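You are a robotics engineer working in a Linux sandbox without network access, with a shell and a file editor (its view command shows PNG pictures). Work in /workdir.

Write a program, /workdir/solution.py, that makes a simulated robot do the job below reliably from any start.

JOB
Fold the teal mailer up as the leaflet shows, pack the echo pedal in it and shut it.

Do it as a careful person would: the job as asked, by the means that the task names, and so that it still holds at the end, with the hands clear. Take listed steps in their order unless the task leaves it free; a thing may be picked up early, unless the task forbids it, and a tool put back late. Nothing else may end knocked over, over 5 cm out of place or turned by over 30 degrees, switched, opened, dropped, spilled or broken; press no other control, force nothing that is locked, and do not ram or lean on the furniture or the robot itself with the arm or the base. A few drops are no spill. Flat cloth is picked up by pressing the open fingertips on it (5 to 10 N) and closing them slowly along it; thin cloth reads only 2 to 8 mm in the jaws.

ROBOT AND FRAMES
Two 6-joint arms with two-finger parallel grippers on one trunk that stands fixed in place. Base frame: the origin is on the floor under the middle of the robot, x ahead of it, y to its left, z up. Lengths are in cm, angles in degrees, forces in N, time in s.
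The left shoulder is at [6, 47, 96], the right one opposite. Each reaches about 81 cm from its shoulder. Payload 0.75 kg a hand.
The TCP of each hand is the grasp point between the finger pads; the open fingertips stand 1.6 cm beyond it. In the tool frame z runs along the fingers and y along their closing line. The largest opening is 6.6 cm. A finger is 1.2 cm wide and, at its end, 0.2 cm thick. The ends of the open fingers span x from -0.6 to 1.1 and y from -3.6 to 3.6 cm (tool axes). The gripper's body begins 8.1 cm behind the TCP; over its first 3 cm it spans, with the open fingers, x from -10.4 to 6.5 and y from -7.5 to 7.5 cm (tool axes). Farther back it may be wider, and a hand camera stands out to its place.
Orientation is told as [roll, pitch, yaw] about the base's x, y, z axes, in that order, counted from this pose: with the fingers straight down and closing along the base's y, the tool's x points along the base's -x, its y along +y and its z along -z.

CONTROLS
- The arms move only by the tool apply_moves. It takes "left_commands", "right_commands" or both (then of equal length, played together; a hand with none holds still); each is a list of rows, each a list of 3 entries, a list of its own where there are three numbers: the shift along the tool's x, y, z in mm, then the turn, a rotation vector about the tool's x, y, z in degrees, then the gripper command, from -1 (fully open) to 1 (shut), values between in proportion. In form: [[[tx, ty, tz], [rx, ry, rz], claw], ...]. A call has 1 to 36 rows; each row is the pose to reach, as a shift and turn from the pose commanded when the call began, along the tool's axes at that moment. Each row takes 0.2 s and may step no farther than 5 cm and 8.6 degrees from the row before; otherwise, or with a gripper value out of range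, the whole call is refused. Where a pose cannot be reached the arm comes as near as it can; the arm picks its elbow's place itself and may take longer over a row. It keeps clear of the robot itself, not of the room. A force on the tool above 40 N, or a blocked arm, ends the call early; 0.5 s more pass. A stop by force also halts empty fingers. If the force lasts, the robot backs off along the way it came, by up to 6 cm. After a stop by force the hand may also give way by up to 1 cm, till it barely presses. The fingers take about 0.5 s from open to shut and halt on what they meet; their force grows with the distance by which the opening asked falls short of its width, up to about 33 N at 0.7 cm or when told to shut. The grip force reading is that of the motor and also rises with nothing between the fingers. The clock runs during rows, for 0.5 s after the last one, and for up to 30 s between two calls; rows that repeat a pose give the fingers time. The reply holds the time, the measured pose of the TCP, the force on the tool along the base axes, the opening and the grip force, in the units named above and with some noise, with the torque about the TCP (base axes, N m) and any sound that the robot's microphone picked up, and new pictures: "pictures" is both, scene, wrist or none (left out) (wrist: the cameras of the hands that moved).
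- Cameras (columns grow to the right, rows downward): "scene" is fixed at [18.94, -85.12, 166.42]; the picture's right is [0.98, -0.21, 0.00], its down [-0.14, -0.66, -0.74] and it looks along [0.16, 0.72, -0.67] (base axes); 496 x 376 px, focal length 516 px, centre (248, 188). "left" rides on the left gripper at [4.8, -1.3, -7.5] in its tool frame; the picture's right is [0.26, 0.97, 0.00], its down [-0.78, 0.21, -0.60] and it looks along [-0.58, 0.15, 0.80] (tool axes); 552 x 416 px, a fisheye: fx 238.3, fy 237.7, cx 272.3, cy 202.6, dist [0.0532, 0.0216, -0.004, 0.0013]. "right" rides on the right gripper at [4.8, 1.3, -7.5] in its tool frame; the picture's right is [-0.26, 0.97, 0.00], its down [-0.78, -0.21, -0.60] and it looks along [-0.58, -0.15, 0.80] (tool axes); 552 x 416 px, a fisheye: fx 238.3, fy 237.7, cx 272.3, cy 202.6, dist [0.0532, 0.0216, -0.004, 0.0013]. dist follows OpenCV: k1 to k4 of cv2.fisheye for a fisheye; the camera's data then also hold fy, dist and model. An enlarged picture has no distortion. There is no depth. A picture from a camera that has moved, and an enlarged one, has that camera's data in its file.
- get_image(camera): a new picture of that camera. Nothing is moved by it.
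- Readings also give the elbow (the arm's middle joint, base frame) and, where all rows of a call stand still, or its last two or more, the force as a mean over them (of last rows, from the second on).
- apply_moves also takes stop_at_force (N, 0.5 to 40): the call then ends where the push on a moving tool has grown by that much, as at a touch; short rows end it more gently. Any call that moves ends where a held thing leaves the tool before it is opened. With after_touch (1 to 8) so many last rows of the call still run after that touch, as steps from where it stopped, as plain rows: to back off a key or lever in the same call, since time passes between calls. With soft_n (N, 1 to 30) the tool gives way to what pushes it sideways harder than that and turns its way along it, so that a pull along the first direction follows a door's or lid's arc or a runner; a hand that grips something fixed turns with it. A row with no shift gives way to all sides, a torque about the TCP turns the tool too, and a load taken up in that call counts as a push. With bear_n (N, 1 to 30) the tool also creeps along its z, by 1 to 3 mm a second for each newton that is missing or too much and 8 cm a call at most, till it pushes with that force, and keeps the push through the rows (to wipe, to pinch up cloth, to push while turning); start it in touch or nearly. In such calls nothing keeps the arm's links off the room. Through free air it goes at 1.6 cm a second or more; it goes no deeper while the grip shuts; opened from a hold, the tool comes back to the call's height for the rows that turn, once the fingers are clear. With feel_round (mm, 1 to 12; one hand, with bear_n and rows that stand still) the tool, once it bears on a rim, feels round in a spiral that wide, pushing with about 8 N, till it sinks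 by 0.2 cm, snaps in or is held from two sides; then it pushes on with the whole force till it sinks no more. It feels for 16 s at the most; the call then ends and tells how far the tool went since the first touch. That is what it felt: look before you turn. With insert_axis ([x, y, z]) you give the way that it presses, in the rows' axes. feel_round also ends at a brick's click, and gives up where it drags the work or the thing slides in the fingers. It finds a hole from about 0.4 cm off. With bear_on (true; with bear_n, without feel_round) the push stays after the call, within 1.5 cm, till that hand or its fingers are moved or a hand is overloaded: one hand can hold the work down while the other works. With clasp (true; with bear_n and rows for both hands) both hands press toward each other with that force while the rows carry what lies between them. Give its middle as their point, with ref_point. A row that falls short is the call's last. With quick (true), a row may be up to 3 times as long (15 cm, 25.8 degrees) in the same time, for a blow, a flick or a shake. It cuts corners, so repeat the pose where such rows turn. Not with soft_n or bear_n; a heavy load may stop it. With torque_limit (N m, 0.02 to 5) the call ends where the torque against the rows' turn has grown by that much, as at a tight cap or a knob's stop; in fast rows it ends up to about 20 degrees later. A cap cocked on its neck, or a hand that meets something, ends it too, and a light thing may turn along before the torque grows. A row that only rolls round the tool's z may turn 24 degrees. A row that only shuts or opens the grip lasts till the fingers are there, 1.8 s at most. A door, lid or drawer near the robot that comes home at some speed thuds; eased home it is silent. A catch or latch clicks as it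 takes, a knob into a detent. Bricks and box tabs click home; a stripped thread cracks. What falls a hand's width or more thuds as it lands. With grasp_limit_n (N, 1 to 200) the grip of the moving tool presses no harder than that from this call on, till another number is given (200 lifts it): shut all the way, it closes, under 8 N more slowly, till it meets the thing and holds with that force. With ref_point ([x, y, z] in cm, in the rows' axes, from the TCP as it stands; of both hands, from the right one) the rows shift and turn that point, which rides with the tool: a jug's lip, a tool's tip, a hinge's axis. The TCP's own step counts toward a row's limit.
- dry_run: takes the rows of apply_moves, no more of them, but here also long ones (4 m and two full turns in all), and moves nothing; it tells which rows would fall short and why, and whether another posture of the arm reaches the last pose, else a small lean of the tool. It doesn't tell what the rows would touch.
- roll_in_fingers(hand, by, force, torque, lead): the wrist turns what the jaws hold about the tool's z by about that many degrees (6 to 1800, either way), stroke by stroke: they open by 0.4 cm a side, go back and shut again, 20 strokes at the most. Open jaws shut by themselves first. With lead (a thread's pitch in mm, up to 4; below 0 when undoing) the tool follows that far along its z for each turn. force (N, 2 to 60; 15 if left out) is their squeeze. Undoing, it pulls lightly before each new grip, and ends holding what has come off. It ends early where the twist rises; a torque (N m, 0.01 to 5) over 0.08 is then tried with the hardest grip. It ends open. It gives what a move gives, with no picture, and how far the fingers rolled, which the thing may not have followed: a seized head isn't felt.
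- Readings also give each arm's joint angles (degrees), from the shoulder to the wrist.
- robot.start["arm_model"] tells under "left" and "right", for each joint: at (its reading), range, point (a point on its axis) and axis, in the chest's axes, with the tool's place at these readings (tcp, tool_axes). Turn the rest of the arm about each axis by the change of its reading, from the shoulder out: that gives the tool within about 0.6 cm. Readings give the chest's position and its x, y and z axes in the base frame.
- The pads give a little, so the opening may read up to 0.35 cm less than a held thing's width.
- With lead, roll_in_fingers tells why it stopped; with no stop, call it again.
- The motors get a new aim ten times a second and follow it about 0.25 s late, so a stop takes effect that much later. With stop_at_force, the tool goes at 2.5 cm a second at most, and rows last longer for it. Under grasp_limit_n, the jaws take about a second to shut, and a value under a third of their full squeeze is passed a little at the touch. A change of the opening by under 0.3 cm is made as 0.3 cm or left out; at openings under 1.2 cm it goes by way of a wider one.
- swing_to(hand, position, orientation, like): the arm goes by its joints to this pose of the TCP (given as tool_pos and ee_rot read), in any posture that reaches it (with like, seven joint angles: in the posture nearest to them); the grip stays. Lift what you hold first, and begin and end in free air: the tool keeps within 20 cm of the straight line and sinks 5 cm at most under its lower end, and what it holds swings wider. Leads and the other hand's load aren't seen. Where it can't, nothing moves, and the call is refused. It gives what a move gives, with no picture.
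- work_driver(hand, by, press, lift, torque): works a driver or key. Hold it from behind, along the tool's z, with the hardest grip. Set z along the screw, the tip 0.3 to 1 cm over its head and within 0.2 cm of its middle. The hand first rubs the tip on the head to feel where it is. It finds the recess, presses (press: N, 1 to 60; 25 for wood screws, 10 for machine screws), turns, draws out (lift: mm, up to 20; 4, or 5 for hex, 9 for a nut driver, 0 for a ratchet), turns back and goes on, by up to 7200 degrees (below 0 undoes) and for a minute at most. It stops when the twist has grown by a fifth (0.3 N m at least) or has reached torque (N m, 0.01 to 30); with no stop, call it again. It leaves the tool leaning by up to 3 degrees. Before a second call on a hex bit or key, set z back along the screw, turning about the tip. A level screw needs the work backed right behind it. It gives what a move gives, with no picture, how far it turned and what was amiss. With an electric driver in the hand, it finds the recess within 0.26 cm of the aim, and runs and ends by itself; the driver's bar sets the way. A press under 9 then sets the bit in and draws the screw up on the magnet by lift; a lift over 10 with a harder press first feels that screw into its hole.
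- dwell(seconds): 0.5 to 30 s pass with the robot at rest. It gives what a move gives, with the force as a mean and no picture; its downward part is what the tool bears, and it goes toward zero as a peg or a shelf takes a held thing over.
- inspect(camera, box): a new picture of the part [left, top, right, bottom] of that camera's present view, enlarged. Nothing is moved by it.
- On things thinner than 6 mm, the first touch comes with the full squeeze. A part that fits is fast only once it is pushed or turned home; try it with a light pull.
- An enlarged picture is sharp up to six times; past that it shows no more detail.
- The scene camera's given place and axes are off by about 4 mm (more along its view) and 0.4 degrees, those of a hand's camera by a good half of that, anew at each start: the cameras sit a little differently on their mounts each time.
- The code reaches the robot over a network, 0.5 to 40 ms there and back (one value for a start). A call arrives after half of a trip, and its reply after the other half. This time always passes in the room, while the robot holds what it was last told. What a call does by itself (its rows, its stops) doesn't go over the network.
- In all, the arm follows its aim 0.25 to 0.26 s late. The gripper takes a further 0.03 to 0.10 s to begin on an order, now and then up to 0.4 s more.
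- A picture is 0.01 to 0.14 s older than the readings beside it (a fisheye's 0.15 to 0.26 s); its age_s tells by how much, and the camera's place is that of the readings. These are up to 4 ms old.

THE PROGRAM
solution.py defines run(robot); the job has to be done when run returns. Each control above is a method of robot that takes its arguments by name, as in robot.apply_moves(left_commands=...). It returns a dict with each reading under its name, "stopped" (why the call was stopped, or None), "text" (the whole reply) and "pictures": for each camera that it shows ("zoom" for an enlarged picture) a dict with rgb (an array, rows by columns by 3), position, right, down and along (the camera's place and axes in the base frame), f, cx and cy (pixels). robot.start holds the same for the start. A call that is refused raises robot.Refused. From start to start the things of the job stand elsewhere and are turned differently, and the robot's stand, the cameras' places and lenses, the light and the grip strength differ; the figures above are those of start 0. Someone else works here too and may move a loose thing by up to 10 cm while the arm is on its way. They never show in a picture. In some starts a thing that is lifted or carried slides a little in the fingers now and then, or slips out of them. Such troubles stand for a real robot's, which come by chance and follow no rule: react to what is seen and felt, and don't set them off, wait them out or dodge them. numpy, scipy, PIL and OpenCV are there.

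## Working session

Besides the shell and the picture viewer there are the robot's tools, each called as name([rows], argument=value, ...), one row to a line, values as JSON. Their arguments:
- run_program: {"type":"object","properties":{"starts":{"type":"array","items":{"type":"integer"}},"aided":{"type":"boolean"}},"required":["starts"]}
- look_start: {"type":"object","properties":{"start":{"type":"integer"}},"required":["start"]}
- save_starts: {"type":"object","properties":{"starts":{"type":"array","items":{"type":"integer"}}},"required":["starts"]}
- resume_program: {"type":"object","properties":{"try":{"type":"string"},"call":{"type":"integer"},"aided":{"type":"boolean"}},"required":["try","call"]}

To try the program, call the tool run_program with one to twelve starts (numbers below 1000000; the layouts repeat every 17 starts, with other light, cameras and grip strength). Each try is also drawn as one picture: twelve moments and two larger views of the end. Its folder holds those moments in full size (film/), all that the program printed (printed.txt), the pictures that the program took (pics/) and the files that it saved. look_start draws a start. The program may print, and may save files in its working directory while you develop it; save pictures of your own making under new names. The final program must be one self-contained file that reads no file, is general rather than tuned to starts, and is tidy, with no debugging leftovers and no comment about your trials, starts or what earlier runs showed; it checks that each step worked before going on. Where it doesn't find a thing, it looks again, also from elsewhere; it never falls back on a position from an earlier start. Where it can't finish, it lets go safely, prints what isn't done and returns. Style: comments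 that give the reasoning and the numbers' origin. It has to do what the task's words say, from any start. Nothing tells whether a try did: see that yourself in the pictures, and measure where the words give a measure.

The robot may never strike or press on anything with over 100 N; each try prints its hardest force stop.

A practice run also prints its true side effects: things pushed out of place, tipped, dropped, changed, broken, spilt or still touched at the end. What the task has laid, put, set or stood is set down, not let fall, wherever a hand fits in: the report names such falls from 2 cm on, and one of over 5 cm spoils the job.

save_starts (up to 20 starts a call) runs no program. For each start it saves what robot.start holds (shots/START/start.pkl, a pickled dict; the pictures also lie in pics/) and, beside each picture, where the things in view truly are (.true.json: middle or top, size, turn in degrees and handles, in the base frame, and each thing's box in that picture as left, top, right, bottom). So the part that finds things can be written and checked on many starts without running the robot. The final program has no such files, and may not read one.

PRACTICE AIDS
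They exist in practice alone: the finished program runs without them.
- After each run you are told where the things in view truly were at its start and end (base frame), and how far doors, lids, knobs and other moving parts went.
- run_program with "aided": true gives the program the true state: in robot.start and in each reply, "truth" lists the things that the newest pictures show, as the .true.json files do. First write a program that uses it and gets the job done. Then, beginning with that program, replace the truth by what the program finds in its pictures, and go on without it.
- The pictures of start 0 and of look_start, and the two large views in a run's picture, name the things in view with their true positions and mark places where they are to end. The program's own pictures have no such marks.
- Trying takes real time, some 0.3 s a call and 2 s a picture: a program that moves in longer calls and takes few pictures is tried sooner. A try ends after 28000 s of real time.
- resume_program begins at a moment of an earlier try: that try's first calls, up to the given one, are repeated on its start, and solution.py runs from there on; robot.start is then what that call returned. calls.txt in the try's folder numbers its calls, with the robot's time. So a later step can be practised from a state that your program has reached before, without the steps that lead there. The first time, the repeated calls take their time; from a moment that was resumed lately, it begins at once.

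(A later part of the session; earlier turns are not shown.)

View /workdir/m1.png

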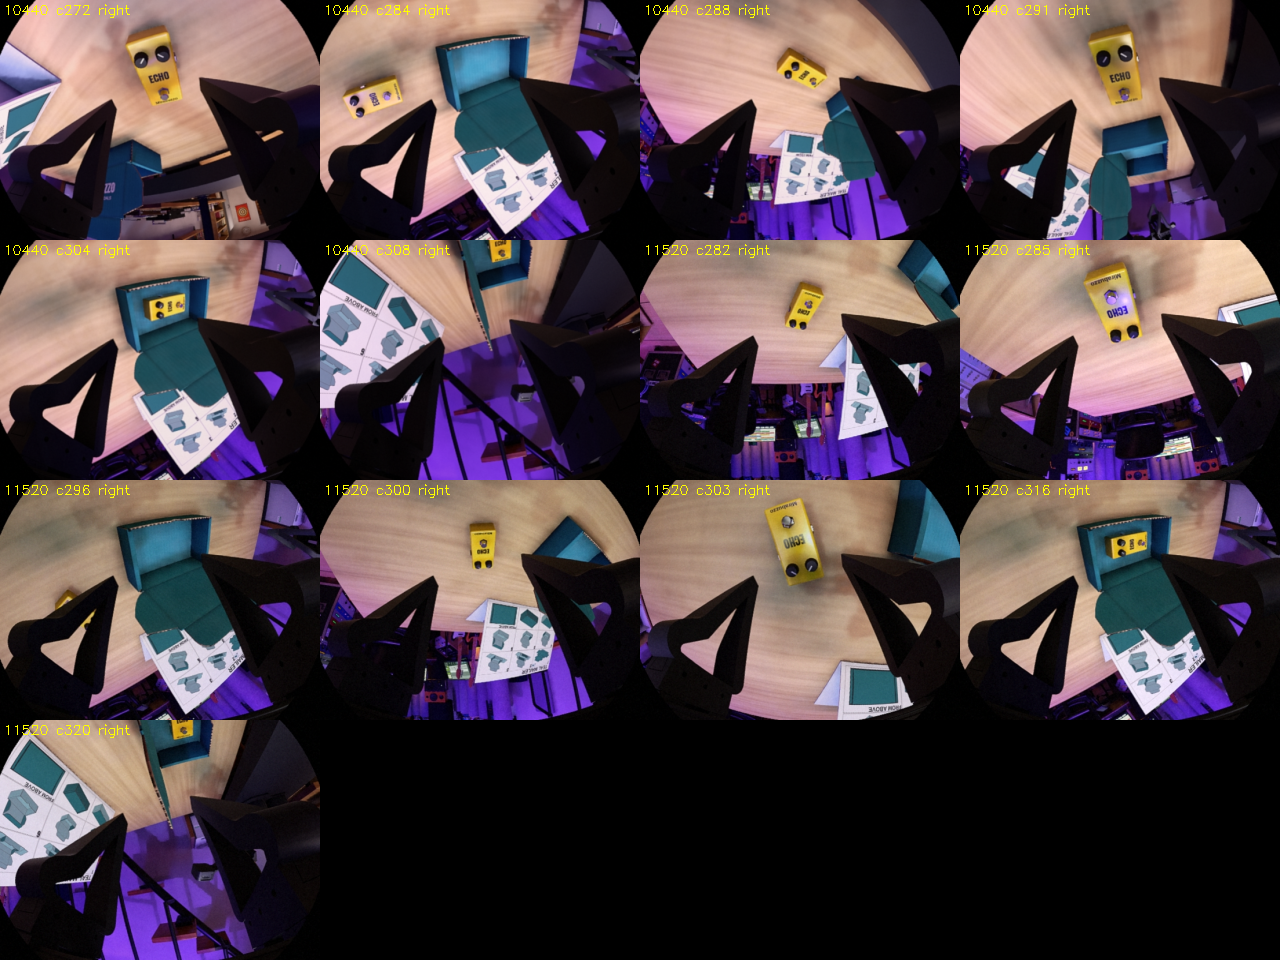

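run_program(starts=[11640,11760,11880,12000,12120,13680,13800,13920,14040,14160,523411,777001], aided=false)

```text
start 11640: the program ran to its end; ended at 643 s after 365 calls; force stops 0; side effects: none; picture: runs/043_start11640/film.png
truly, at the start (base frame, cm): teal mailer middle [34.1, -3.5, 74.1], turned -79.0 degrees; echo pedal middle [60.2, -23.4, 76.1], turned 91.0 degrees; teal mailer inside top [34.5, -3.4, 74.3], turned -79.0 degrees; teal mailer right inner wall middle [37.5, -21.9, 74.1], turned to 0.0 degrees (shut 90.0, open 0.0); teal mailer right wall top middle [37.0, -18.9, 74.1], turned to 0.0 degrees (shut 90.0, open 0.0); teal mailer right outer wall middle [36.4, -15.9, 74.1], turned to -0.0 degrees (shut 90.0, open 0.0); teal mailer right back ear middle [44.7, -13.8, 74.1], turned to 0.0 degrees (shut 90.0, open 0.0); teal mailer right front ear middle [27.9, -16.9, 74.1], turned to -0.0 degrees (shut 90.0, open 0.0); teal mailer left outer wall middle [31.8, 8.9, 74.1], turned to -0.0 degrees (shut 90.0, open 0.0); teal mailer left front ear middle [23.5, 6.9, 74.1], turned to -0.0 degrees (shut 90.0, open 0.0); teal mailer left wall top middle [31.2, 12.0, 74.1], turned to 0.0 degrees (shut 90.0, open 0.0); teal mailer right lid wing middle [53.0, -10.8, 74.1], turned to 0.0 degrees (shut 90.0, open 0.0); teal mailer left inner wall middle [30.6, 14.9, 74.1], turned to 0.0 degrees (shut 90.0, open 0.0); teal mailer front wall middle [25.6, -5.1, 74.1], turned to 0.0 degrees (shut 90.0, open 0.0); teal mailer left back ear middle [40.2, 10.0, 74.1], turned to 0.0 degrees (shut 90.0, open 0.0); teal mailer back wall middle [42.6, -1.9, 74.1], turned to -0.0 degrees (shut 90.0, open 0.0)
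truly, at the end (base frame, cm): teal mailer right wall top middle [33.9, -7.4, 79.6], turned to 92.5 degrees (shut 90.0, open 0.0); teal mailer left wall top middle [35.2, 11.6, 79.7], turned to 87.9 degrees (shut 90.0, open 0.0); teal mailer right lid wing middle [33.9, -6.5, 77.4], turned to 92.3 degrees (shut 90.0, open 0.0); teal mailer right outer wall middle [33.8, -7.8, 76.9], turned to 89.5 degrees (shut 90.0, open 0.0); teal mailer left lid wing middle [35.1, 10.7, 77.4], turned to 90.3 degrees (shut 90.0, open 0.0); teal mailer right inner wall middle [33.9, -7.0, 76.9], turned to 86.8 degrees (shut 90.0, open 0.0); teal mailer left outer wall middle [35.3, 11.9, 76.9], turned to 89.5 degrees (shut 90.0, open 0.0); teal mailer left inner wall middle [35.2, 11.2, 77.0], turned to 91.4 degrees (shut 90.0, open 0.0); teal mailer lid middle [34.6, 2.1, 79.4], turned to 90.9 degrees (shut 90.0, open 0.0); teal mailer front wall middle [28.6, 2.5, 76.9], turned to 89.0 degrees (shut 90.0, open 0.0); teal mailer tuck flap middle [28.9, 2.5, 76.8], turned to 88.6 degrees (shut 90.0, open 0.0); teal mailer back wall middle [40.4, 1.7, 76.9], turned to 91.4 degrees (shut 90.0, open 0.0)
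truly, parts that move: teal mailer right inner wall turns from 90 (shut) to 0 (open) degrees: 0 at the start, -0.1 to 110.5 on the way, 86.8 at the end; teal mailer right wall top turns from 90 (shut) to 0 (open) degrees: 0 at the start, -0.1 to 95.4 on the way, 92.5 at the end; teal mailer right outer wall turns from 90 (shut) to 0 (open) degrees: -0 at the start, -0.1 to 90.5 on the way, 89.5 at the end; teal mailer right back ear turns from 90 (shut) to 0 (open) degrees: 0 at the start, -18 to 153.5 on the way, 89.5 at the end; teal mailer right front ear turns from 90 (shut) to 0 (open) degrees: -0 at the start, -17 to 156.1 on the way, 89.5 at the end; teal mailer left outer wall turns from 90 (shut) to 0 (open) degrees: -0 at the start, -0.1 to 90.5 on the way, 89.5 at the end; teal mailer left front ear turns from 90 (shut) to 0 (open) degrees: -0 at the start, -23.2 to 147.4 on the way, 89.5 at the end; teal mailer left wall top turns from 90 (shut) to 0 (open) degrees: 0 at the start, 0 to 98.1 on the way, 87.9 at the end
The pedal is packed and the mailer is shut.

start 11760: the program ran to its end; ended at 660 s after 369 calls; force stops 0; side effects: none; picture: runs/043_start11760/film.png
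truly, at the start (base frame, cm): teal mailer middle [29.5, -0.3, 74.1], turned -74.0 degrees; echo pedal middle [52.4, -23.7, 76.1], turned 79.0 degrees; teal mailer inside top [29.9, -0.2, 74.3], turned -74.0 degrees; teal mailer back wall middle [37.9, 2.1, 74.1], turned to -0.0 degrees (shut 90.0, open 0.0); teal mailer left back ear middle [34.4, 13.6, 74.1], turned to 0.0 degrees (shut 90.0, open 0.0); teal mailer left outer wall middle [26.1, 11.8, 74.1], turned to -0.0 degrees (shut 90.0, open 0.0); teal mailer lid middle [46.0, 4.4, 74.1], turned to -0.0 degrees (shut 90.0, open 0.0); teal mailer left lid wing middle [43.2, 14.7, 74.1], turned to 0.0 degrees (shut 90.0, open 0.0); teal mailer left wall top middle [25.2, 14.7, 74.1], turned to 0.0 degrees (shut 90.0, open 0.0); teal mailer front wall middle [21.3, -2.7, 74.1], turned to 0.0 degrees (shut 90.0, open 0.0); teal mailer right back ear middle [41.1, -9.6, 74.1], turned to 0.0 degrees (shut 90.0, open 0.0); teal mailer right outer wall middle [33.0, -12.4, 74.1], turned to -0.0 degrees (shut 90.0, open 0.0); teal mailer left inner wall middle [24.4, 17.7, 74.1], turned to 0.0 degrees (shut 90.0, open 0.0); teal mailer left front ear middle [18.0, 8.9, 74.1], turned to -0.0 degrees (shut 90.0, open 0.0); teal mailer right lid wing middle [49.1, -5.8, 74.1], turned to 0.0 degrees (shut 90.0, open 0.0); teal mailer tuck flap middle [53.8, 6.7, 74.1], turned to -0.0 degrees (shut 90.0, open 0.0)
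truly, at the end (base frame, cm): teal mailer right wall top middle [33.0, -6.6, 79.6], turned to 91.3 degrees (shut 90.0, open 0.0); teal mailer left wall top middle [34.5, 12.4, 79.7], turned to 82.5 degrees (shut 90.0, open 0.0); teal mailer right lid wing middle [33.0, -5.8, 77.4], turned to 88.9 degrees (shut 90.0, open 0.0); teal mailer right outer wall middle [33.0, -6.9, 76.9], turned to 89.5 degrees (shut 90.0, open 0.0); teal mailer left lid wing middle [34.4, 11.6, 77.4], turned to 88.9 degrees (shut 90.0, open 0.0); teal mailer right inner wall middle [33.0, -6.2, 76.9], turned to 88.0 degrees (shut 90.0, open 0.0); teal mailer left outer wall middle [34.5, 12.7, 76.9], turned to 89.5 degrees (shut 90.0, open 0.0); teal mailer left inner wall middle [34.5, 12.0, 77.0], turned to 96.6 degrees (shut 90.0, open 0.0); teal mailer lid middle [33.8, 2.9, 79.4], turned to 90.9 degrees (shut 90.0, open 0.0); teal mailer front wall middle [27.8, 3.4, 76.9], turned to 88.4 degrees (shut 90.0, open 0.0); teal mailer tuck flap middle [28.1, 3.4, 76.8], turned to 88.6 degrees (shut 90.0, open 0.0); teal mailer back wall middle [39.6, 2.4, 76.9], turned to 91.4 degrees (shut 90.0, open 0.0)
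truly, parts that move: teal mailer back wall turns from 90 (shut) to 0 (open) degrees: -0 at the start, -0 to 142.3 on the way, 91.4 at the end; teal mailer left back ear turns from 90 (shut) to 0 (open) degrees: 0 at the start, -20.3 to 151.8 on the way, 89.5 at the end; teal mailer left outer wall turns from 90 (shut) to 0 (open) degrees: -0 at the start, -0.1 to 90.5 on the way, 89.5 at the end; teal mailer lid turns from 90 (shut) to 0 (open) degrees: -0 at the start, -2.5 to 90.9 on the way, 90.9 at the end; teal mailer left lid wing turns from 90 (shut) to 0 (open) degrees: 0 at the start, 0 to 152.6 on the way, 88.9 at the end; teal mailer left wall top turns from 90 (shut) to 0 (open) degrees: 0 at the start, 0 to 92.1 on the way, 82.5 at the end; teal mailer front wall turns from 90 (shut) to 0 (open) degrees: 0 at the start, 0 to 142.3 on the way, 88.4 at the end; teal mailer right back ear turns from 90 (shut) to 0 (open) degrees: 0 at the start, -13.2 to 150 on the way, 89.5 at the end
The pedal is packed and the mailer is shut.

start 11880: the program ran to its end; ended at 625 s after 354 calls; force stops 0; side effects: none; picture: runs/043_start11880/film.png
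truly, at the start (base frame, cm): teal mailer middle [30.4, -0.9, 74.1], turned -117.0 degrees; echo pedal middle [55.8, -24.8, 76.1], turned -17.0 degrees; teal mailer inside top [30.8, -1.1, 74.3], turned -117.0 degrees; teal mailer right lid wing middle [41.1, -18.3, 74.1], turned to 0.0 degrees (shut 90.0, open 0.0); teal mailer front wall middle [22.7, 2.9, 74.1], turned to 0.0 degrees (shut 90.0, open 0.0); teal mailer left front ear middle [28.2, 13.7, 74.1], turned to -0.0 degrees (shut 90.0, open 0.0); teal mailer left outer wall middle [36.1, 10.3, 74.1], turned to -0.0 degrees (shut 90.0, open 0.0); teal mailer left wall top middle [37.4, 13.1, 74.1], turned to 0.0 degrees (shut 90.0, open 0.0); teal mailer back wall middle [38.2, -4.8, 74.1], turned to -0.0 degrees (shut 90.0, open 0.0); teal mailer right back ear middle [32.6, -15.6, 74.1], turned to 0.0 degrees (shut 90.0, open 0.0); teal mailer tuck flap middle [53.0, -12.3, 74.1], turned to -0.0 degrees (shut 90.0, open 0.0); teal mailer left inner wall middle [38.8, 15.8, 74.1], turned to 0.0 degrees (shut 90.0, open 0.0); teal mailer left back ear middle [43.4, 6.1, 74.1], turned to 0.0 degrees (shut 90.0, open 0.0); teal mailer right front ear middle [17.4, -7.9, 74.1], turned to -0.0 degrees (shut 90.0, open 0.0); teal mailer lid middle [45.7, -8.6, 74.1], turned to -0.0 degrees (shut 90.0, open 0.0); teal mailer right outer wall middle [24.8, -12.2, 74.1], turned to -0.0 degrees (shut 90.0, open 0.0)
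truly, at the end (base frame, cm): teal mailer right wall top middle [33.8, -6.8, 79.6], turned to 91.6 degrees (shut 90.0, open 0.0); teal mailer left wall top middle [35.9, 12.1, 79.6], turned to 90.8 degrees (shut 90.0, open 0.0); teal mailer right lid wing middle [33.9, -5.8, 77.4], turned to 94.2 degrees (shut 90.0, open 0.0); teal mailer right outer wall middle [33.8, -7.1, 76.9], turned to 89.5 degrees (shut 90.0, open 0.0); teal mailer right inner wall middle [33.9, -6.4, 76.9], turned to 87.6 degrees (shut 90.0, open 0.0); teal mailer left lid wing middle [35.8, 11.3, 77.4], turned to 90.4 degrees (shut 90.0, open 0.0); teal mailer left outer wall middle [36.0, 12.4, 76.9], turned to 89.5 degrees (shut 90.0, open 0.0); teal mailer left inner wall middle [35.9, 11.7, 76.9], turned to 88.5 degrees (shut 90.0, open 0.0); teal mailer lid middle [34.9, 2.7, 79.4], turned to 90.9 degrees (shut 90.0, open 0.0); teal mailer front wall middle [29.0, 3.3, 76.9], turned to 89.0 degrees (shut 90.0, open 0.0); teal mailer tuck flap middle [29.3, 3.3, 76.8], turned to 88.7 degrees (shut 90.0, open 0.0); teal mailer back wall middle [40.7, 2.0, 76.9], turned to 91.4 degrees (shut 90.0, open 0.0)
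truly, parts that move: teal mailer right lid wing turns from 90 (shut) to 0 (open) degrees: 0 at the start, 0 to 163.3 on the way, 94.2 at the end; teal mailer front wall turns from 90 (shut) to 0 (open) degrees: 0 at the start, -0.2 to 144.1 on the way, 89 at the end; teal mailer left front ear turns from 90 (shut) to 0 (open) degrees: -0 at the start, -23.8 to 150.4 on the way, 89.5 at the end; teal mailer left outer wall turns from 90 (shut) to 0 (open) degrees: -0 at the start, -0.1 to 90.5 on the way, 89.5 at the end; teal mailer left wall top turns from 90 (shut) to 0 (open) degrees: 0 at the start, 0 to 97.9 on the way, 90.8 at the end; teal mailer back wall turns from 90 (shut) to 0 (open) degrees: -0 at the start, -0 to 145 on the way, 91.4 at the end; teal mailer right back ear turns from 90 (shut) to 0 (open) degrees: 0 at the start, -20.5 to 151.7 on the way, 89.5 at the end; teal mailer tuck flap turns from 90 (shut) to 0 (open) degrees: -0 at the start, -0.4 to 127.2 on the way, 88.7 at the end
The pedal is packed and the mailer is shut.

start 12000: the program ran to its end; ended at 761 s after 439 calls; force stops 3, the hardest at 49 N; side effects: none; picture: runs/043_start12000/film.png
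truly, at the start (base frame, cm): teal mailer middle [35.8, 6.9, 74.1], turned -110.0 degrees; echo pedal middle [59.2, -23.2, 76.1], turned 109.0 degrees; teal mailer inside top [36.2, 6.8, 74.3], turned -110.0 degrees; teal mailer front wall middle [27.8, 9.9, 74.1], turned to 0.0 degrees (shut 90.0, open 0.0); teal mailer right front ear middle [23.7, -1.5, 74.1], turned to -0.0 degrees (shut 90.0, open 0.0); teal mailer left front ear middle [32.0, 21.2, 74.1], turned to -0.0 degrees (shut 90.0, open 0.0); teal mailer right outer wall middle [31.5, -4.9, 74.1], turned to -0.0 degrees (shut 90.0, open 0.0); teal mailer left outer wall middle [40.2, 18.7, 74.1], turned to -0.0 degrees (shut 90.0, open 0.0); teal mailer right wall top middle [30.4, -7.8, 74.1], turned to 0.0 degrees (shut 90.0, open 0.0); teal mailer back wall middle [44.0, 3.9, 74.1], turned to -0.0 degrees (shut 90.0, open 0.0); teal mailer left wall top middle [41.3, 21.6, 74.1], turned to 0.0 degrees (shut 90.0, open 0.0); teal mailer right inner wall middle [29.4, -10.7, 74.1], turned to 0.0 degrees (shut 90.0, open 0.0); teal mailer right back ear middle [39.7, -7.4, 74.1], turned to 0.0 degrees (shut 90.0, open 0.0); teal mailer left inner wall middle [42.3, 24.5, 74.1], turned to 0.0 degrees (shut 90.0, open 0.0); teal mailer left back ear middle [48.0, 15.3, 74.1], turned to 0.0 degrees (shut 90.0, open 0.0); teal mailer lid middle [51.9, 1.0, 74.1], turned to -0.0 degrees (shut 90.0, open 0.0)
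truly, at the end (base frame, cm): teal mailer left wall top middle [40.8, 11.8, 79.7], turned to 88.4 degrees (shut 90.0, open 0.0); teal mailer right wall top middle [40.5, -7.3, 79.7], turned to 90.0 degrees (shut 90.0, open 0.0); teal mailer left front ear middle [37.2, 11.8, 77.0], turned to 89.5 degrees (shut 90.0, open 0.0); teal mailer right front ear middle [37.0, -7.2, 77.0], turned to 89.5 degrees (shut 90.0, open 0.0); teal mailer left lid wing middle [40.9, 11.0, 77.4], turned to 88.9 degrees (shut 90.0, open 0.0); teal mailer left outer wall middle [40.8, 12.1, 76.9], turned to 89.5 degrees (shut 90.0, open 0.0); teal mailer right lid wing middle [40.7, -6.5, 77.4], turned to 89.0 degrees (shut 90.0, open 0.0); teal mailer right outer wall middle [40.5, -7.6, 76.9], turned to 89.5 degrees (shut 90.0, open 0.0); teal mailer left inner wall middle [40.8, 11.4, 77.0], turned to 90.8 degrees (shut 90.0, open 0.0); teal mailer right inner wall middle [40.6, -6.9, 76.9], turned to 89.3 degrees (shut 90.0, open 0.0); teal mailer lid middle [40.9, 2.2, 79.4], turned to 92.9 degrees (shut 90.0, open 0.0); teal mailer front wall middle [34.5, 2.3, 76.9], turned to 84.5 degrees (shut 90.0, open 0.0); teal mailer tuck flap middle [35.1, 2.3, 76.8], turned to 86.3 degrees (shut 90.0, open 0.0); teal mailer back wall middle [46.6, 2.2, 76.9], turned to 89.3 degrees (shut 90.0, open 0.0)
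truly, parts that move: teal mailer front wall turns from 90 (shut) to 0 (open) degrees: 0 at the start, 0 to 142.1 on the way, 84.5 at the end; teal mailer right front ear turns from 90 (shut) to 0 (open) degrees: -0 at the start, -12.3 to 156.1 on the way, 89.5 at the end; teal mailer left front ear turns from 90 (shut) to 0 (open) degrees: -0 at the start, -18.4 to 151.3 on the way, 89.5 at the end; teal mailer right outer wall turns from 90 (shut) to 0 (open) degrees: -0 at the start, -0.1 to 90.5 on the way, 89.5 at the end; teal mailer left outer wall turns from 90 (shut) to 0 (open) degrees: -0 at the start, -0.1 to 90.5 on the way, 89.5 at the end; teal mailer right wall top turns from 90 (shut) to 0 (open) degrees: 0 at the start, -0.1 to 97 on the way, 90 at the end; teal mailer back wall turns from 90 (shut) to 0 (open) degrees: -0 at the start, -0 to 144.6 on the way, 89.3 at the end; teal mailer left wall top turns from 90 (shut) to 0 (open) degrees: 0 at the start, 0 to 97 on the way, 88.4 at the end
Trying again to roll the right side wall.
Interrupted while trying to roll the right side wall: stopped in row 7 (left hand): the force on the tool passed its limit at 47 N (the readings are from after the stop); the commanded pose is now the measured one
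Interrupted while trying to move the mailer to roll the right side wall: stopped in row 6 (right hand): the force on the tool passed its limit at 40 N (the readings are from after the stop); the commanded pose is now the measured one
Trying again to move the mailer to roll the right side wall.
Trying again to move the mailer to roll the right side wall.
Trying again to roll the right side wall.
Interrupted while trying to roll the right side wall: stopped in row 15 (left hand): the force on the tool passed its limit at 49 N (the readings are from after the stop); the commanded pose is now the measured one
Trying again to move the mailer to roll the right side wall.
Could not move the mailer to roll the right side wall.
Not done: locking the side walls.

start 12120: the program ran to its end; ended at 644 s after 357 calls; force stops 0; side effects: none; picture: runs/043_start12120/film.png
truly, at the start (base frame, cm): teal mailer middle [37.0, 1.3, 74.1], turned -120.0 degrees; echo pedal middle [64.0, -16.9, 76.1], turned -179.0 degrees; teal mailer inside top [37.3, 1.1, 74.3], turned -120.0 degrees; teal mailer front wall middle [29.5, 5.7, 74.1], turned to 0.0 degrees (shut 90.0, open 0.0); teal mailer left front ear middle [35.8, 16.0, 74.1], turned to -0.0 degrees (shut 90.0, open 0.0); teal mailer left outer wall middle [43.4, 12.1, 74.1], turned to -0.0 degrees (shut 90.0, open 0.0); teal mailer left wall top middle [44.9, 14.8, 74.1], turned to 0.0 degrees (shut 90.0, open 0.0); teal mailer back wall middle [44.4, -3.1, 74.1], turned to -0.0 degrees (shut 90.0, open 0.0); teal mailer right front ear middle [23.5, -4.8, 74.1], turned to -0.0 degrees (shut 90.0, open 0.0); teal mailer left inner wall middle [46.5, 17.4, 74.1], turned to 0.0 degrees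 (shut 90.0, open 0.0); teal mailer left back ear middle [50.5, 7.4, 74.1], turned to 0.0 degrees (shut 90.0, open 0.0); teal mailer right outer wall middle [30.6, -9.6, 74.1], turned to -0.0 degrees (shut 90.0, open 0.0); teal mailer right wall top middle [29.0, -12.2, 74.1], turned to 0.0 degrees (shut 90.0, open 0.0); teal mailer right back ear middle [38.2, -13.5, 74.1], turned to 0.0 degrees (shut 90.0, open 0.0); teal mailer lid middle [51.8, -7.4, 74.1], turned to -0.0 degrees (shut 90.0, open 0.0); teal mailer right inner wall middle [27.5, -14.8, 74.1], turned to 0.0 degrees (shut 90.0, open 0.0)
truly, at the end (base frame, cm): teal mailer right wall top middle [33.3, -7.4, 79.6], turned to 92.2 degrees (shut 90.0, open 0.0); teal mailer left wall top middle [35.3, 11.6, 79.7], turned to 89.9 degrees (shut 90.0, open 0.0); teal mailer right lid wing middle [33.3, -6.5, 77.4], turned to 89.9 degrees (shut 90.0, open 0.0); teal mailer right outer wall middle [33.2, -7.7, 76.9], turned to 89.5 degrees (shut 90.0, open 0.0); teal mailer right inner wall middle [33.3, -7.0, 76.9], turned to 87.1 degrees (shut 90.0, open 0.0); teal mailer left lid wing middle [35.2, 10.7, 77.4], turned to 91.5 degrees (shut 90.0, open 0.0); teal mailer left outer wall middle [35.4, 11.9, 76.9], turned to 89.5 degrees (shut 90.0, open 0.0); teal mailer left inner wall middle [35.3, 11.2, 76.9], turned to 89.3 degrees (shut 90.0, open 0.0); teal mailer lid middle [34.3, 2.1, 79.5], turned to 90.5 degrees (shut 90.0, open 0.0); teal mailer tuck flap middle [28.7, 2.7, 76.9], turned to 89.0 degrees (shut 90.0, open 0.0); teal mailer front wall middle [28.4, 2.8, 76.9], turned to 88.6 degrees (shut 90.0, open 0.0); teal mailer back wall middle [40.1, 1.5, 76.9], turned to 91.4 degrees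 (shut 90.0, open 0.0)
truly, parts that move: teal mailer front wall turns from 90 (shut) to 0 (open) degrees: 0 at the start, 0 to 144.4 on the way, 88.6 at the end; teal mailer left front ear turns from 90 (shut) to 0 (open) degrees: -0 at the start, -24.6 to 149.6 on the way, 89.5 at the end; teal mailer left outer wall turns from 90 (shut) to 0 (open) degrees: -0 at the start, -0.1 to 90.4 on the way, 89.5 at the end; teal mailer left wall top turns from 90 (shut) to 0 (open) degrees: 0 at the start, 0 to 98.2 on the way, 89.9 at the end; teal mailer back wall turns from 90 (shut) to 0 (open) degrees: -0 at the start, -0 to 144.8 on the way, 91.4 at the end; teal mailer right front ear turns from 90 (shut) to 0 (open) degrees: -0 at the start, -18 to 152.8 on the way, 89.5 at the end; teal mailer left inner wall turns from 90 (shut) to 0 (open) degrees: 0 at the start, 0 to 109.9 on the way, 89.3 at the end; teal mailer left back ear turns from 90 (shut) to 0 (open) degrees: 0 at the start, -23.7 to 151.5 on the way, 89.5 at the end
The pedal is packed and the mailer is shut.

start 13680: the program ran to its end; ended at 642 s after 365 calls; force stops 0; side effects: none; picture: runs/043_start13680/film.png
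truly, at the start (base frame, cm): teal mailer middle [34.1, -3.5, 74.1], turned -79.0 degrees; echo pedal middle [60.2, -23.5, 76.1], turned 91.0 degrees; teal mailer inside top [34.5, -3.4, 74.3], turned -79.0 degrees; teal mailer left outer wall middle [31.8, 8.9, 74.1], turned to -0.0 degrees (shut 90.0, open 0.0); teal mailer left back ear middle [40.2, 10.0, 74.1], turned to 0.0 degrees (shut 90.0, open 0.0); teal mailer left wall top middle [31.2, 11.9, 74.1], turned to 0.0 degrees (shut 90.0, open 0.0); teal mailer back wall middle [42.6, -1.9, 74.1], turned to -0.0 degrees (shut 90.0, open 0.0); teal mailer left inner wall middle [30.6, 14.9, 74.1], turned to 0.0 degrees (shut 90.0, open 0.0); teal mailer left front ear middle [23.5, 6.8, 74.1], turned to -0.0 degrees (shut 90.0, open 0.0); teal mailer front wall middle [25.6, -5.1, 74.1], turned to 0.0 degrees (shut 90.0, open 0.0); teal mailer left lid wing middle [49.1, 10.2, 74.1], turned to 0.0 degrees (shut 90.0, open 0.0); teal mailer lid middle [50.9, -0.3, 74.1], turned to -0.0 degrees (shut 90.0, open 0.0); teal mailer right inner wall middle [37.5, -21.9, 74.1], turned to 0.0 degrees (shut 90.0, open 0.0); teal mailer right wall top middle [37.0, -18.9, 74.1], turned to 0.0 degrees (shut 90.0, open 0.0); teal mailer right outer wall middle [36.4, -15.9, 74.1], turned to -0.0 degrees (shut 90.0, open 0.0); teal mailer right back ear middle [44.7, -13.8, 74.1], turned to 0.0 degrees (shut 90.0, open 0.0)
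truly, at the end (base frame, cm): teal mailer right wall top middle [34.1, -7.3, 79.6], turned to 92.3 degrees (shut 90.0, open 0.0); teal mailer left wall top middle [35.3, 11.7, 79.7], turned to 87.3 degrees (shut 90.0, open 0.0); teal mailer right lid wing middle [34.1, -6.5, 77.4], turned to 88.9 degrees (shut 90.0, open 0.0); teal mailer right outer wall middle [34.0, -7.6, 76.9], turned to 89.5 degrees (shut 90.0, open 0.0); teal mailer left lid wing middle [35.2, 10.9, 77.4], turned to 90.8 degrees (shut 90.0, open 0.0); teal mailer right inner wall middle [34.1, -6.9, 76.9], turned to 86.9 degrees (shut 90.0, open 0.0); teal mailer left outer wall middle [35.3, 12.0, 76.9], turned to 89.5 degrees (shut 90.0, open 0.0); teal mailer left inner wall middle [35.2, 11.3, 77.0], turned to 92.0 degrees (shut 90.0, open 0.0); teal mailer lid middle [34.7, 2.2, 79.4], turned to 90.9 degrees (shut 90.0, open 0.0); teal mailer front wall middle [28.7, 2.6, 76.9], turned to 89.0 degrees (shut 90.0, open 0.0); teal mailer tuck flap middle [29.0, 2.6, 76.8], turned to 88.6 degrees (shut 90.0, open 0.0); teal mailer back wall middle [40.5, 1.8, 76.9], turned to 91.4 degrees (shut 90.0, open 0.0)
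truly, parts that move: teal mailer left outer wall turns from 90 (shut) to 0 (open) degrees: -0 at the start, -0.1 to 90.5 on the way, 89.5 at the end; teal mailer left back ear turns from 90 (shut) to 0 (open) degrees: 0 at the start, -22.1 to 152.5 on the way, 89.5 at the end; teal mailer left wall top turns from 90 (shut) to 0 (open) degrees: 0 at the start, 0 to 96.5 on the way, 87.3 at the end; teal mailer back wall turns from 90 (shut) to 0 (open) degrees: -0 at the start, -0 to 143.3 on the way, 91.4 at the end; teal mailer left inner wall turns from 90 (shut) to 0 (open) degrees: 0 at the start, 0 to 109 on the way, 92 at the end; teal mailer left front ear turns from 90 (shut) to 0 (open) degrees: -0 at the start, -22.4 to 148.3 on the way, 89.5 at the end; teal mailer front wall turns from 90 (shut) to 0 (open) degrees: 0 at the start, 0 to 143.1 on the way, 89 at the end; teal mailer left lid wing turns from 90 (shut) to 0 (open) degrees: 0 at the start, 0 to 157 on the way, 90.8 at the end
The pedal is packed and the mailer is shut.

start 13800: the program ran to its end; ended at 679 s after 383 calls; force stops 1, the hardest at 40 N; side effects: none; picture: runs/043_start13800/film.png
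truly, at the start (base frame, cm): teal mailer middle [29.5, -0.3, 74.1], turned -74.0 degrees; echo pedal middle [52.4, -23.7, 76.1], turned 79.0 degrees; teal mailer inside top [29.9, -0.2, 74.3], turned -74.0 degrees; teal mailer left back ear middle [34.4, 13.6, 74.1], turned to 0.0 degrees (shut 90.0, open 0.0); teal mailer left outer wall middle [26.1, 11.8, 74.1], turned to -0.0 degrees (shut 90.0, open 0.0); teal mailer left wall top middle [25.2, 14.7, 74.1], turned to 0.0 degrees (shut 90.0, open 0.0); teal mailer back wall middle [37.9, 2.1, 74.1], turned to -0.0 degrees (shut 90.0, open 0.0); teal mailer left lid wing middle [43.2, 14.7, 74.1], turned to 0.0 degrees (shut 90.0, open 0.0); teal mailer left inner wall middle [24.4, 17.7, 74.1], turned to 0.0 degrees (shut 90.0, open 0.0); teal mailer lid middle [46.0, 4.4, 74.1], turned to -0.0 degrees (shut 90.0, open 0.0); teal mailer left front ear middle [18.0, 8.9, 74.1], turned to -0.0 degrees (shut 90.0, open 0.0); teal mailer front wall middle [21.3, -2.7, 74.1], turned to 0.0 degrees (shut 90.0, open 0.0); teal mailer right inner wall middle [34.7, -18.3, 74.1], turned to 0.0 degrees (shut 90.0, open 0.0); teal mailer tuck flap middle [53.8, 6.7, 74.1], turned to -0.0 degrees (shut 90.0, open 0.0); teal mailer right back ear middle [41.1, -9.6, 74.1], turned to 0.0 degrees (shut 90.0, open 0.0); teal mailer right lid wing middle [49.1, -5.8, 74.1], turned to 0.0 degrees (shut 90.0, open 0.0)
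truly, at the end (base frame, cm): teal mailer right wall top middle [34.4, -6.7, 79.6], turned to 92.1 degrees (shut 90.0, open 0.0); teal mailer left wall top middle [35.9, 12.3, 79.7], turned to 85.6 degrees (shut 90.0, open 0.0); teal mailer right lid wing middle [34.4, -5.9, 77.4], turned to 90.3 degrees (shut 90.0, open 0.0); teal mailer right outer wall middle [34.4, -7.1, 76.9], turned to 89.5 degrees (shut 90.0, open 0.0); teal mailer right inner wall middle [34.4, -6.3, 76.9], turned to 87.1 degrees (shut 90.0, open 0.0); teal mailer left lid wing middle [35.8, 11.5, 77.4], turned to 89.3 degrees (shut 90.0, open 0.0); teal mailer left outer wall middle [35.9, 12.6, 76.9], turned to 89.5 degrees (shut 90.0, open 0.0); teal mailer left inner wall middle [35.8, 11.9, 77.0], turned to 93.7 degrees (shut 90.0, open 0.0); teal mailer lid middle [35.2, 2.8, 79.4], turned to 90.9 degrees (shut 90.0, open 0.0); teal mailer front wall middle [29.2, 3.2, 76.9], turned to 88.9 degrees (shut 90.0, open 0.0); teal mailer tuck flap middle [29.5, 3.2, 76.8], turned to 88.6 degrees (shut 90.0, open 0.0); teal mailer back wall middle [41.0, 2.3, 76.9], turned to 91.4 degrees (shut 90.0, open 0.0)
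truly, parts that move: teal mailer left back ear turns from 90 (shut) to 0 (open) degrees: 0 at the start, -18.9 to 150.6 on the way, 89.5 at the end; teal mailer left outer wall turns from 90 (shut) to 0 (open) degrees: -0 at the start, -0.1 to 90.5 on the way, 89.5 at the end; teal mailer left wall top turns from 90 (shut) to 0 (open) degrees: 0 at the start, 0 to 94.6 on the way, 85.6 at the end; teal mailer back wall turns from 90 (shut) to 0 (open) degrees: -0 at the start, -0 to 142 on the way, 91.4 at the end; teal mailer left lid wing turns from 90 (shut) to 0 (open) degrees: 0 at the start, 0 to 154.9 on the way, 89.3 at the end; teal mailer left inner wall turns from 90 (shut) to 0 (open) degrees: 0 at the start, 0 to 110.7 on the way, 93.7 at the end; teal mailer lid turns from 90 (shut) to 0 (open) degrees: -0 at the start, -3.1 to 90.9 on the way, 90.9 at the end; teal mailer left front ear turns from 90 (shut) to 0 (open) degrees: -0 at the start, -20.7 to 151.7 on the way, 89.5 at the end
Interrupted while trying to raise the back wall: stopped in row 5 (left hand): the force on the tool passed its limit at 40 N (the readings are from after the stop); the commanded pose is now the measured one
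Trying again to raise the back wall.
The pedal is packed and the mailer is shut.

start 13920: the program ran to its end; ended at 651 s after 365 calls; force stops 0; side effects: none; picture: runs/043_start13920/film.png
truly, at the start (base frame, cm): teal mailer middle [30.4, -1.0, 74.1], turned -117.0 degrees; echo pedal middle [55.8, -24.8, 76.1], turned -17.0 degrees; teal mailer inside top [30.8, -1.1, 74.3], turned -117.0 degrees; teal mailer left outer wall middle [36.1, 10.3, 74.1], turned to -0.0 degrees (shut 90.0, open 0.0); teal mailer left wall top middle [37.4, 13.1, 74.1], turned to 0.0 degrees (shut 90.0, open 0.0); teal mailer left back ear middle [43.5, 6.0, 74.1], turned to 0.0 degrees (shut 90.0, open 0.0); teal mailer left front ear middle [28.2, 13.7, 74.1], turned to -0.0 degrees (shut 90.0, open 0.0); teal mailer left inner wall middle [38.8, 15.8, 74.1], turned to 0.0 degrees (shut 90.0, open 0.0); teal mailer right lid wing middle [41.1, -18.3, 74.1], turned to 0.0 degrees (shut 90.0, open 0.0); teal mailer back wall middle [38.2, -4.8, 74.1], turned to -0.0 degrees (shut 90.0, open 0.0); teal mailer front wall middle [22.7, 2.9, 74.1], turned to 0.0 degrees (shut 90.0, open 0.0); teal mailer right back ear middle [32.6, -15.6, 74.1], turned to 0.0 degrees (shut 90.0, open 0.0); teal mailer left lid wing middle [50.7, 0.9, 74.1], turned to 0.0 degrees (shut 90.0, open 0.0); teal mailer right inner wall middle [22.0, -17.7, 74.1], turned to 0.0 degrees (shut 90.0, open 0.0); teal mailer right wall top middle [23.4, -15.0, 74.1], turned to 0.0 degrees (shut 90.0, open 0.0); teal mailer lid middle [45.7, -8.6, 74.1], turned to -0.0 degrees (shut 90.0, open 0.0)
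truly, at the end (base frame, cm): teal mailer right wall top middle [33.4, -7.7, 79.6], turned to 92.5 degrees (shut 90.0, open 0.0); teal mailer left wall top middle [34.8, 11.3, 79.7], turned to 89.4 degrees (shut 90.0, open 0.0); teal mailer right lid wing middle [33.5, -6.7, 77.4], turned to 93.6 degrees (shut 90.0, open 0.0); teal mailer right outer wall middle [33.4, -8.0, 76.9], turned to 89.5 degrees (shut 90.0, open 0.0); teal mailer left lid wing middle [34.7, 10.6, 77.4], turned to 88.9 degrees (shut 90.0, open 0.0); teal mailer right inner wall middle [33.5, -7.3, 76.9], turned to 86.8 degrees (shut 90.0, open 0.0); teal mailer left outer wall middle [34.8, 11.7, 76.9], turned to 89.5 degrees (shut 90.0, open 0.0); teal mailer left inner wall middle [34.8, 10.9, 77.0], turned to 89.8 degrees (shut 90.0, open 0.0); teal mailer lid middle [34.2, 1.8, 79.4], turned to 90.9 degrees (shut 90.0, open 0.0); teal mailer front wall middle [28.2, 2.3, 76.9], turned to 89.0 degrees (shut 90.0, open 0.0); teal mailer tuck flap middle [28.5, 2.2, 76.8], turned to 88.6 degrees (shut 90.0, open 0.0); teal mailer back wall middle [39.9, 1.4, 76.9], turned to 91.4 degrees (shut 90.0, open 0.0)
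truly, parts that move: teal mailer left outer wall turns from 90 (shut) to 0 (open) degrees: -0 at the start, -0.1 to 90.5 on the way, 89.5 at the end; teal mailer left wall top turns from 90 (shut) to 0 (open) degrees: 0 at the start, 0 to 98 on the way, 89.4 at the end; teal mailer left back ear turns from 90 (shut) to 0 (open) degrees: 0 at the start, -23.3 to 151 on the way, 89.5 at the end; teal mailer left front ear turns from 90 (shut) to 0 (open) degrees: -0 at the start, -23.7 to 148.3 on the way, 89.5 at the end; teal mailer left inner wall turns from 90 (shut) to 0 (open) degrees: 0 at the start, 0 to 110.4 on the way, 89.8 at the end; teal mailer right lid wing turns from 90 (shut) to 0 (open) degrees: 0 at the start, 0 to 162.1 on the way, 93.6 at the end; teal mailer back wall turns from 90 (shut) to 0 (open) degrees: -0 at the start, -0 to 144.5 on the way, 91.4 at the end; teal mailer front wall turns from 90 (shut) to 0 (open) degrees: 0 at the start, -0.1 to 144.3 on the way, 89 at the end
The pedal is packed and the mailer is shut.

start 14040: the program ran to its end; ended at 641 s after 365 calls; force stops 0; side effects: none; picture: runs/043_start14040/film.png
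truly, at the start (base frame, cm): teal mailer middle [35.8, 6.9, 74.1], turned -110.0 degrees; echo pedal middle [59.2, -23.2, 76.1], turned 109.0 degrees; teal mailer inside top [36.2, 6.8, 74.3], turned -110.0 degrees; teal mailer front wall middle [27.8, 9.9, 74.1], turned to 0.0 degrees (shut 90.0, open 0.0); teal mailer left front ear middle [32.0, 21.2, 74.1], turned to -0.0 degrees (shut 90.0, open 0.0); teal mailer left outer wall middle [40.2, 18.7, 74.1], turned to -0.0 degrees (shut 90.0, open 0.0); teal mailer left wall top middle [41.3, 21.6, 74.1], turned to 0.0 degrees (shut 90.0, open 0.0); teal mailer left inner wall middle [42.3, 24.5, 74.1], turned to 0.0 degrees (shut 90.0, open 0.0); teal mailer back wall middle [44.0, 3.9, 74.1], turned to -0.0 degrees (shut 90.0, open 0.0); teal mailer left back ear middle [48.0, 15.3, 74.1], turned to 0.0 degrees (shut 90.0, open 0.0); teal mailer right front ear middle [23.7, -1.5, 74.1], turned to -0.0 degrees (shut 90.0, open 0.0); teal mailer right outer wall middle [31.5, -4.9, 74.1], turned to -0.0 degrees (shut 90.0, open 0.0); teal mailer right wall top middle [30.4, -7.8, 74.1], turned to 0.0 degrees (shut 90.0, open 0.0); teal mailer right back ear middle [39.7, -7.4, 74.1], turned to 0.0 degrees (shut 90.0, open 0.0); teal mailer lid middle [51.9, 1.0, 74.1], turned to -0.0 degrees (shut 90.0, open 0.0); teal mailer left lid wing middle [55.8, 11.0, 74.1], turned to 0.0 degrees (shut 90.0, open 0.0)
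truly, at the end (base frame, cm): teal mailer right wall top middle [34.2, -6.6, 79.6], turned to 92.5 degrees (shut 90.0, open 0.0); teal mailer left wall top middle [35.1, 12.4, 79.7], turned to 88.2 degrees (shut 90.0, open 0.0); teal mailer right lid wing middle [34.2, -5.8, 77.4], turned to 90.7 degrees (shut 90.0, open 0.0); teal mailer left lid wing middle [35.0, 11.5, 77.4], turned to 90.3 degrees (shut 90.0, open 0.0); teal mailer right outer wall middle [34.2, -7.0, 76.9], turned to 89.5 degrees (shut 90.0, open 0.0); teal mailer left outer wall middle [35.1, 12.7, 76.9], turned to 89.5 degrees (shut 90.0, open 0.0); teal mailer right inner wall middle [34.2, -6.3, 76.9], turned to 86.8 degrees (shut 90.0, open 0.0); teal mailer left inner wall middle [35.1, 12.0, 77.0], turned to 91.0 degrees (shut 90.0, open 0.0); teal mailer lid middle [34.7, 2.9, 79.4], turned to 90.9 degrees (shut 90.0, open 0.0); teal mailer front wall middle [28.7, 3.1, 76.9], turned to 89.0 degrees (shut 90.0, open 0.0); teal mailer tuck flap middle [29.0, 3.1, 76.8], turned to 88.6 degrees (shut 90.0, open 0.0); teal mailer back wall middle [40.5, 2.6, 76.9], turned to 91.4 degrees (shut 90.0, open 0.0)
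truly, parts that move: teal mailer front wall turns from 90 (shut) to 0 (open) degrees: 0 at the start, 0 to 144.4 on the way, 89 at the end; teal mailer left front ear turns from 90 (shut) to 0 (open) degrees: -0 at the start, -24.1 to 148.9 on the way, 89.5 at the end; teal mailer left outer wall turns from 90 (shut) to 0 (open) degrees: -0 at the start, -0.1 to 90.5 on the way, 89.5 at the end; teal mailer left wall top turns from 90 (shut) to 0 (open) degrees: 0 at the start, 0 to 98.2 on the way, 88.2 at the end; teal mailer left inner wall turns from 90 (shut) to 0 (open) degrees: 0 at the start, 0 to 109.4 on the way, 91 at the end; teal mailer back wall turns from 90 (shut) to 0 (open) degrees: -0 at the start, -0 to 144 on the way, 91.4 at the end; teal mailer left back ear turns from 90 (shut) to 0 (open) degrees: 0 at the start, -23.5 to 152.3 on the way, 89.5 at the end; teal mailer right front ear turns from 90 (shut) to 0 (open) degrees: -0 at the start, -18.1 to 153.7 on the way, 89.5 at the end
The pedal is packed and the mailer is shut.

start 14160: the program ran to its end; ended at 648 s after 365 calls; force stops 0; side effects: none; picture: runs/043_start14160/film.png
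truly, at the start (base frame, cm): teal mailer middle [37.0, 1.3, 74.1], turned -120.0 degrees; echo pedal middle [64.0, -16.9, 76.1], turned -179.0 degrees; teal mailer inside top [37.3, 1.1, 74.3], turned -120.0 degrees; teal mailer front wall middle [29.5, 5.7, 74.1], turned to 0.0 degrees (shut 90.0, open 0.0); teal mailer left front ear middle [35.8, 16.0, 74.1], turned to -0.0 degrees (shut 90.0, open 0.0); teal mailer left outer wall middle [43.4, 12.1, 74.1], turned to -0.0 degrees (shut 90.0, open 0.0); teal mailer left wall top middle [44.9, 14.8, 74.1], turned to 0.0 degrees (shut 90.0, open 0.0); teal mailer right back ear middle [38.2, -13.5, 74.1], turned to 0.0 degrees (shut 90.0, open 0.0); teal mailer right inner wall middle [27.5, -14.8, 74.1], turned to 0.0 degrees (shut 90.0, open 0.0); teal mailer right wall top middle [29.0, -12.2, 74.1], turned to 0.0 degrees (shut 90.0, open 0.0); teal mailer back wall middle [44.4, -3.1, 74.1], turned to -0.0 degrees (shut 90.0, open 0.0); teal mailer right lid wing middle [46.5, -16.7, 74.1], turned to 0.0 degrees (shut 90.0, open 0.0); teal mailer left inner wall middle [46.5, 17.4, 74.1], turned to 0.0 degrees (shut 90.0, open 0.0); teal mailer right outer wall middle [30.6, -9.6, 74.1], turned to -0.0 degrees (shut 90.0, open 0.0); teal mailer right front ear middle [23.5, -4.8, 74.1], turned to -0.0 degrees (shut 90.0, open 0.0); teal mailer left back ear middle [50.5, 7.4, 74.1], turned to 0.0 degrees (shut 90.0, open 0.0)
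truly, at the end (base frame, cm): teal mailer right wall top middle [32.8, -7.4, 79.7], turned to 90.4 degrees (shut 90.0, open 0.0); teal mailer left wall top middle [34.1, 11.6, 79.7], turned to 90.2 degrees (shut 90.0, open 0.0); teal mailer right lid wing middle [32.8, -6.6, 77.4], turned to 90.4 degrees (shut 90.0, open 0.0); teal mailer right outer wall middle [32.8, -7.8, 76.9], turned to 89.5 degrees (shut 90.0, open 0.0); teal mailer left lid wing middle [34.0, 10.8, 77.4], turned to 88.9 degrees (shut 90.0, open 0.0); teal mailer right inner wall middle [32.8, -7.0, 76.9], turned to 88.9 degrees (shut 90.0, open 0.0); teal mailer left outer wall middle [34.1, 11.9, 76.9], turned to 89.5 degrees (shut 90.0, open 0.0); teal mailer left inner wall middle [34.0, 11.2, 76.9], turned to 89.1 degrees (shut 90.0, open 0.0); teal mailer lid middle [33.4, 2.1, 79.4], turned to 90.9 degrees (shut 90.0, open 0.0); teal mailer front wall middle [27.5, 2.5, 76.9], turned to 88.9 degrees (shut 90.0, open 0.0); teal mailer tuck flap middle [27.8, 2.5, 76.8], turned to 88.7 degrees (shut 90.0, open 0.0); teal mailer back wall middle [39.2, 1.7, 76.9], turned to 91.4 degrees (shut 90.0, open 0.0)
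truly, parts that move: teal mailer front wall turns from 90 (shut) to 0 (open) degrees: 0 at the start, -0.2 to 144.7 on the way, 88.9 at the end; teal mailer left front ear turns from 90 (shut) to 0 (open) degrees: -0 at the start, -24.8 to 149.7 on the way, 89.5 at the end; teal mailer left outer wall turns from 90 (shut) to 0 (open) degrees: -0 at the start, -0.1 to 90.3 on the way, 89.5 at the end; teal mailer left wall top turns from 90 (shut) to 0 (open) degrees: 0 at the start, 0 to 95.3 on the way, 90.2 at the end; teal mailer right back ear turns from 90 (shut) to 0 (open) degrees: 0 at the start, -18.8 to 152.4 on the way, 89.5 at the end; teal mailer right inner wall turns from 90 (shut) to 0 (open) degrees: 0 at the start, 0 to 111.3 on the way, 88.9 at the end; teal mailer right wall top turns from 90 (shut) to 0 (open) degrees: 0 at the start, 0 to 97.8 on the way, 90.4 at the end; teal mailer back wall turns from 90 (shut) to 0 (open) degrees: -0 at the start, -0 to 144.4 on the way, 91.4 at the end
The pedal is packed and the mailer is shut.

start 523411: the program ran to its end; ended at 649 s after 365 calls; force stops 0; side effects: none; picture: runs/043_start523411/film.png
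truly, at the start (base frame, cm): teal mailer middle [35.8, 6.9, 74.1], turned -110.0 degrees; echo pedal middle [59.2, -23.2, 76.1], turned 109.0 degrees; teal mailer inside top [36.2, 6.8, 74.3], turned -110.0 degrees; teal mailer left outer wall middle [40.2, 18.7, 74.1], turned to -0.0 degrees (shut 90.0, open 0.0); teal mailer left wall top middle [41.3, 21.6, 74.1], turned to 0.0 degrees (shut 90.0, open 0.0); teal mailer left front ear middle [32.0, 21.2, 74.1], turned to -0.0 degrees (shut 90.0, open 0.0); teal mailer left inner wall middle [42.3, 24.5, 74.1], turned to 0.0 degrees (shut 90.0, open 0.0); teal mailer left back ear middle [48.0, 15.3, 74.1], turned to 0.0 degrees (shut 90.0, open 0.0); teal mailer front wall middle [27.8, 9.9, 74.1], turned to 0.0 degrees (shut 90.0, open 0.0); teal mailer back wall middle [44.0, 3.9, 74.1], turned to -0.0 degrees (shut 90.0, open 0.0); teal mailer left lid wing middle [55.8, 11.0, 74.1], turned to 0.0 degrees (shut 90.0, open 0.0); teal mailer lid middle [51.9, 1.0, 74.1], turned to -0.0 degrees (shut 90.0, open 0.0); teal mailer right inner wall middle [29.4, -10.7, 74.1], turned to 0.0 degrees (shut 90.0, open 0.0); teal mailer right wall top middle [30.4, -7.8, 74.1], turned to 0.0 degrees (shut 90.0, open 0.0); teal mailer right outer wall middle [31.5, -4.9, 74.1], turned to -0.0 degrees (shut 90.0, open 0.0); teal mailer right front ear middle [23.7, -1.5, 74.1], turned to -0.0 degrees (shut 90.0, open 0.0)
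truly, at the end (base frame, cm): teal mailer right wall top middle [33.6, -6.9, 79.7], turned to 90.4 degrees (shut 90.0, open 0.0); teal mailer left wall top middle [34.8, 12.1, 79.7], turned to 86.2 degrees (shut 90.0, open 0.0); teal mailer right lid wing middle [33.7, -6.1, 77.4], turned to 89.7 degrees (shut 90.0, open 0.0); teal mailer right outer wall middle [33.6, -7.2, 76.9], turned to 89.5 degrees (shut 90.0, open 0.0); teal mailer right inner wall middle [33.7, -6.5, 76.9], turned to 88.8 degrees (shut 90.0, open 0.0); teal mailer left lid wing middle [34.7, 11.3, 77.4], turned to 89.8 degrees (shut 90.0, open 0.0); teal mailer left outer wall middle [34.8, 12.4, 76.9], turned to 89.5 degrees (shut 90.0, open 0.0); teal mailer left inner wall middle [34.7, 11.7, 77.0], turned to 93.0 degrees (shut 90.0, open 0.0); teal mailer lid middle [34.2, 2.6, 79.4], turned to 90.9 degrees (shut 90.0, open 0.0); teal mailer front wall middle [28.3, 3.0, 76.9], turned to 88.9 degrees (shut 90.0, open 0.0); teal mailer tuck flap middle [28.6, 2.9, 76.8], turned to 88.6 degrees (shut 90.0, open 0.0); teal mailer back wall middle [40.0, 2.3, 76.9], turned to 91.4 degrees (shut 90.0, open 0.0)
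truly, parts that move: teal mailer left outer wall turns from 90 (shut) to 0 (open) degrees: -0 at the start, -0.1 to 90.5 on the way, 89.5 at the end; teal mailer left wall top turns from 90 (shut) to 0 (open) degrees: 0 at the start, 0 to 87.2 on the way, 86.2 at the end; teal mailer left front ear turns from 90 (shut) to 0 (open) degrees: -0 at the start, -21.7 to 149.2 on the way, 89.5 at the end; teal mailer left inner wall turns from 90 (shut) to 0 (open) degrees: 0 at the start, 0 to 109.4 on the way, 93 at the end; teal mailer left back ear turns from 90 (shut) to 0 (open) degrees: 0 at the start, -21.4 to 151.4 on the way, 89.5 at the end; teal mailer front wall turns from 90 (shut) to 0 (open) degrees: 0 at the start, -0.1 to 142.8 on the way, 88.9 at the end; teal mailer back wall turns from 90 (shut) to 0 (open) degrees: -0 at the start, -0 to 142.7 on the way, 91.4 at the end; teal mailer left lid wing turns from 90 (shut) to 0 (open) degrees: 0 at the start, 0 to 155.5 on the way, 89.8 at the end
The pedal is packed and the mailer is shut.

start 777001: the program ran to its end; ended at 667 s after 377 calls; force stops 0; side effects: none; picture: runs/043_start777001/film.png
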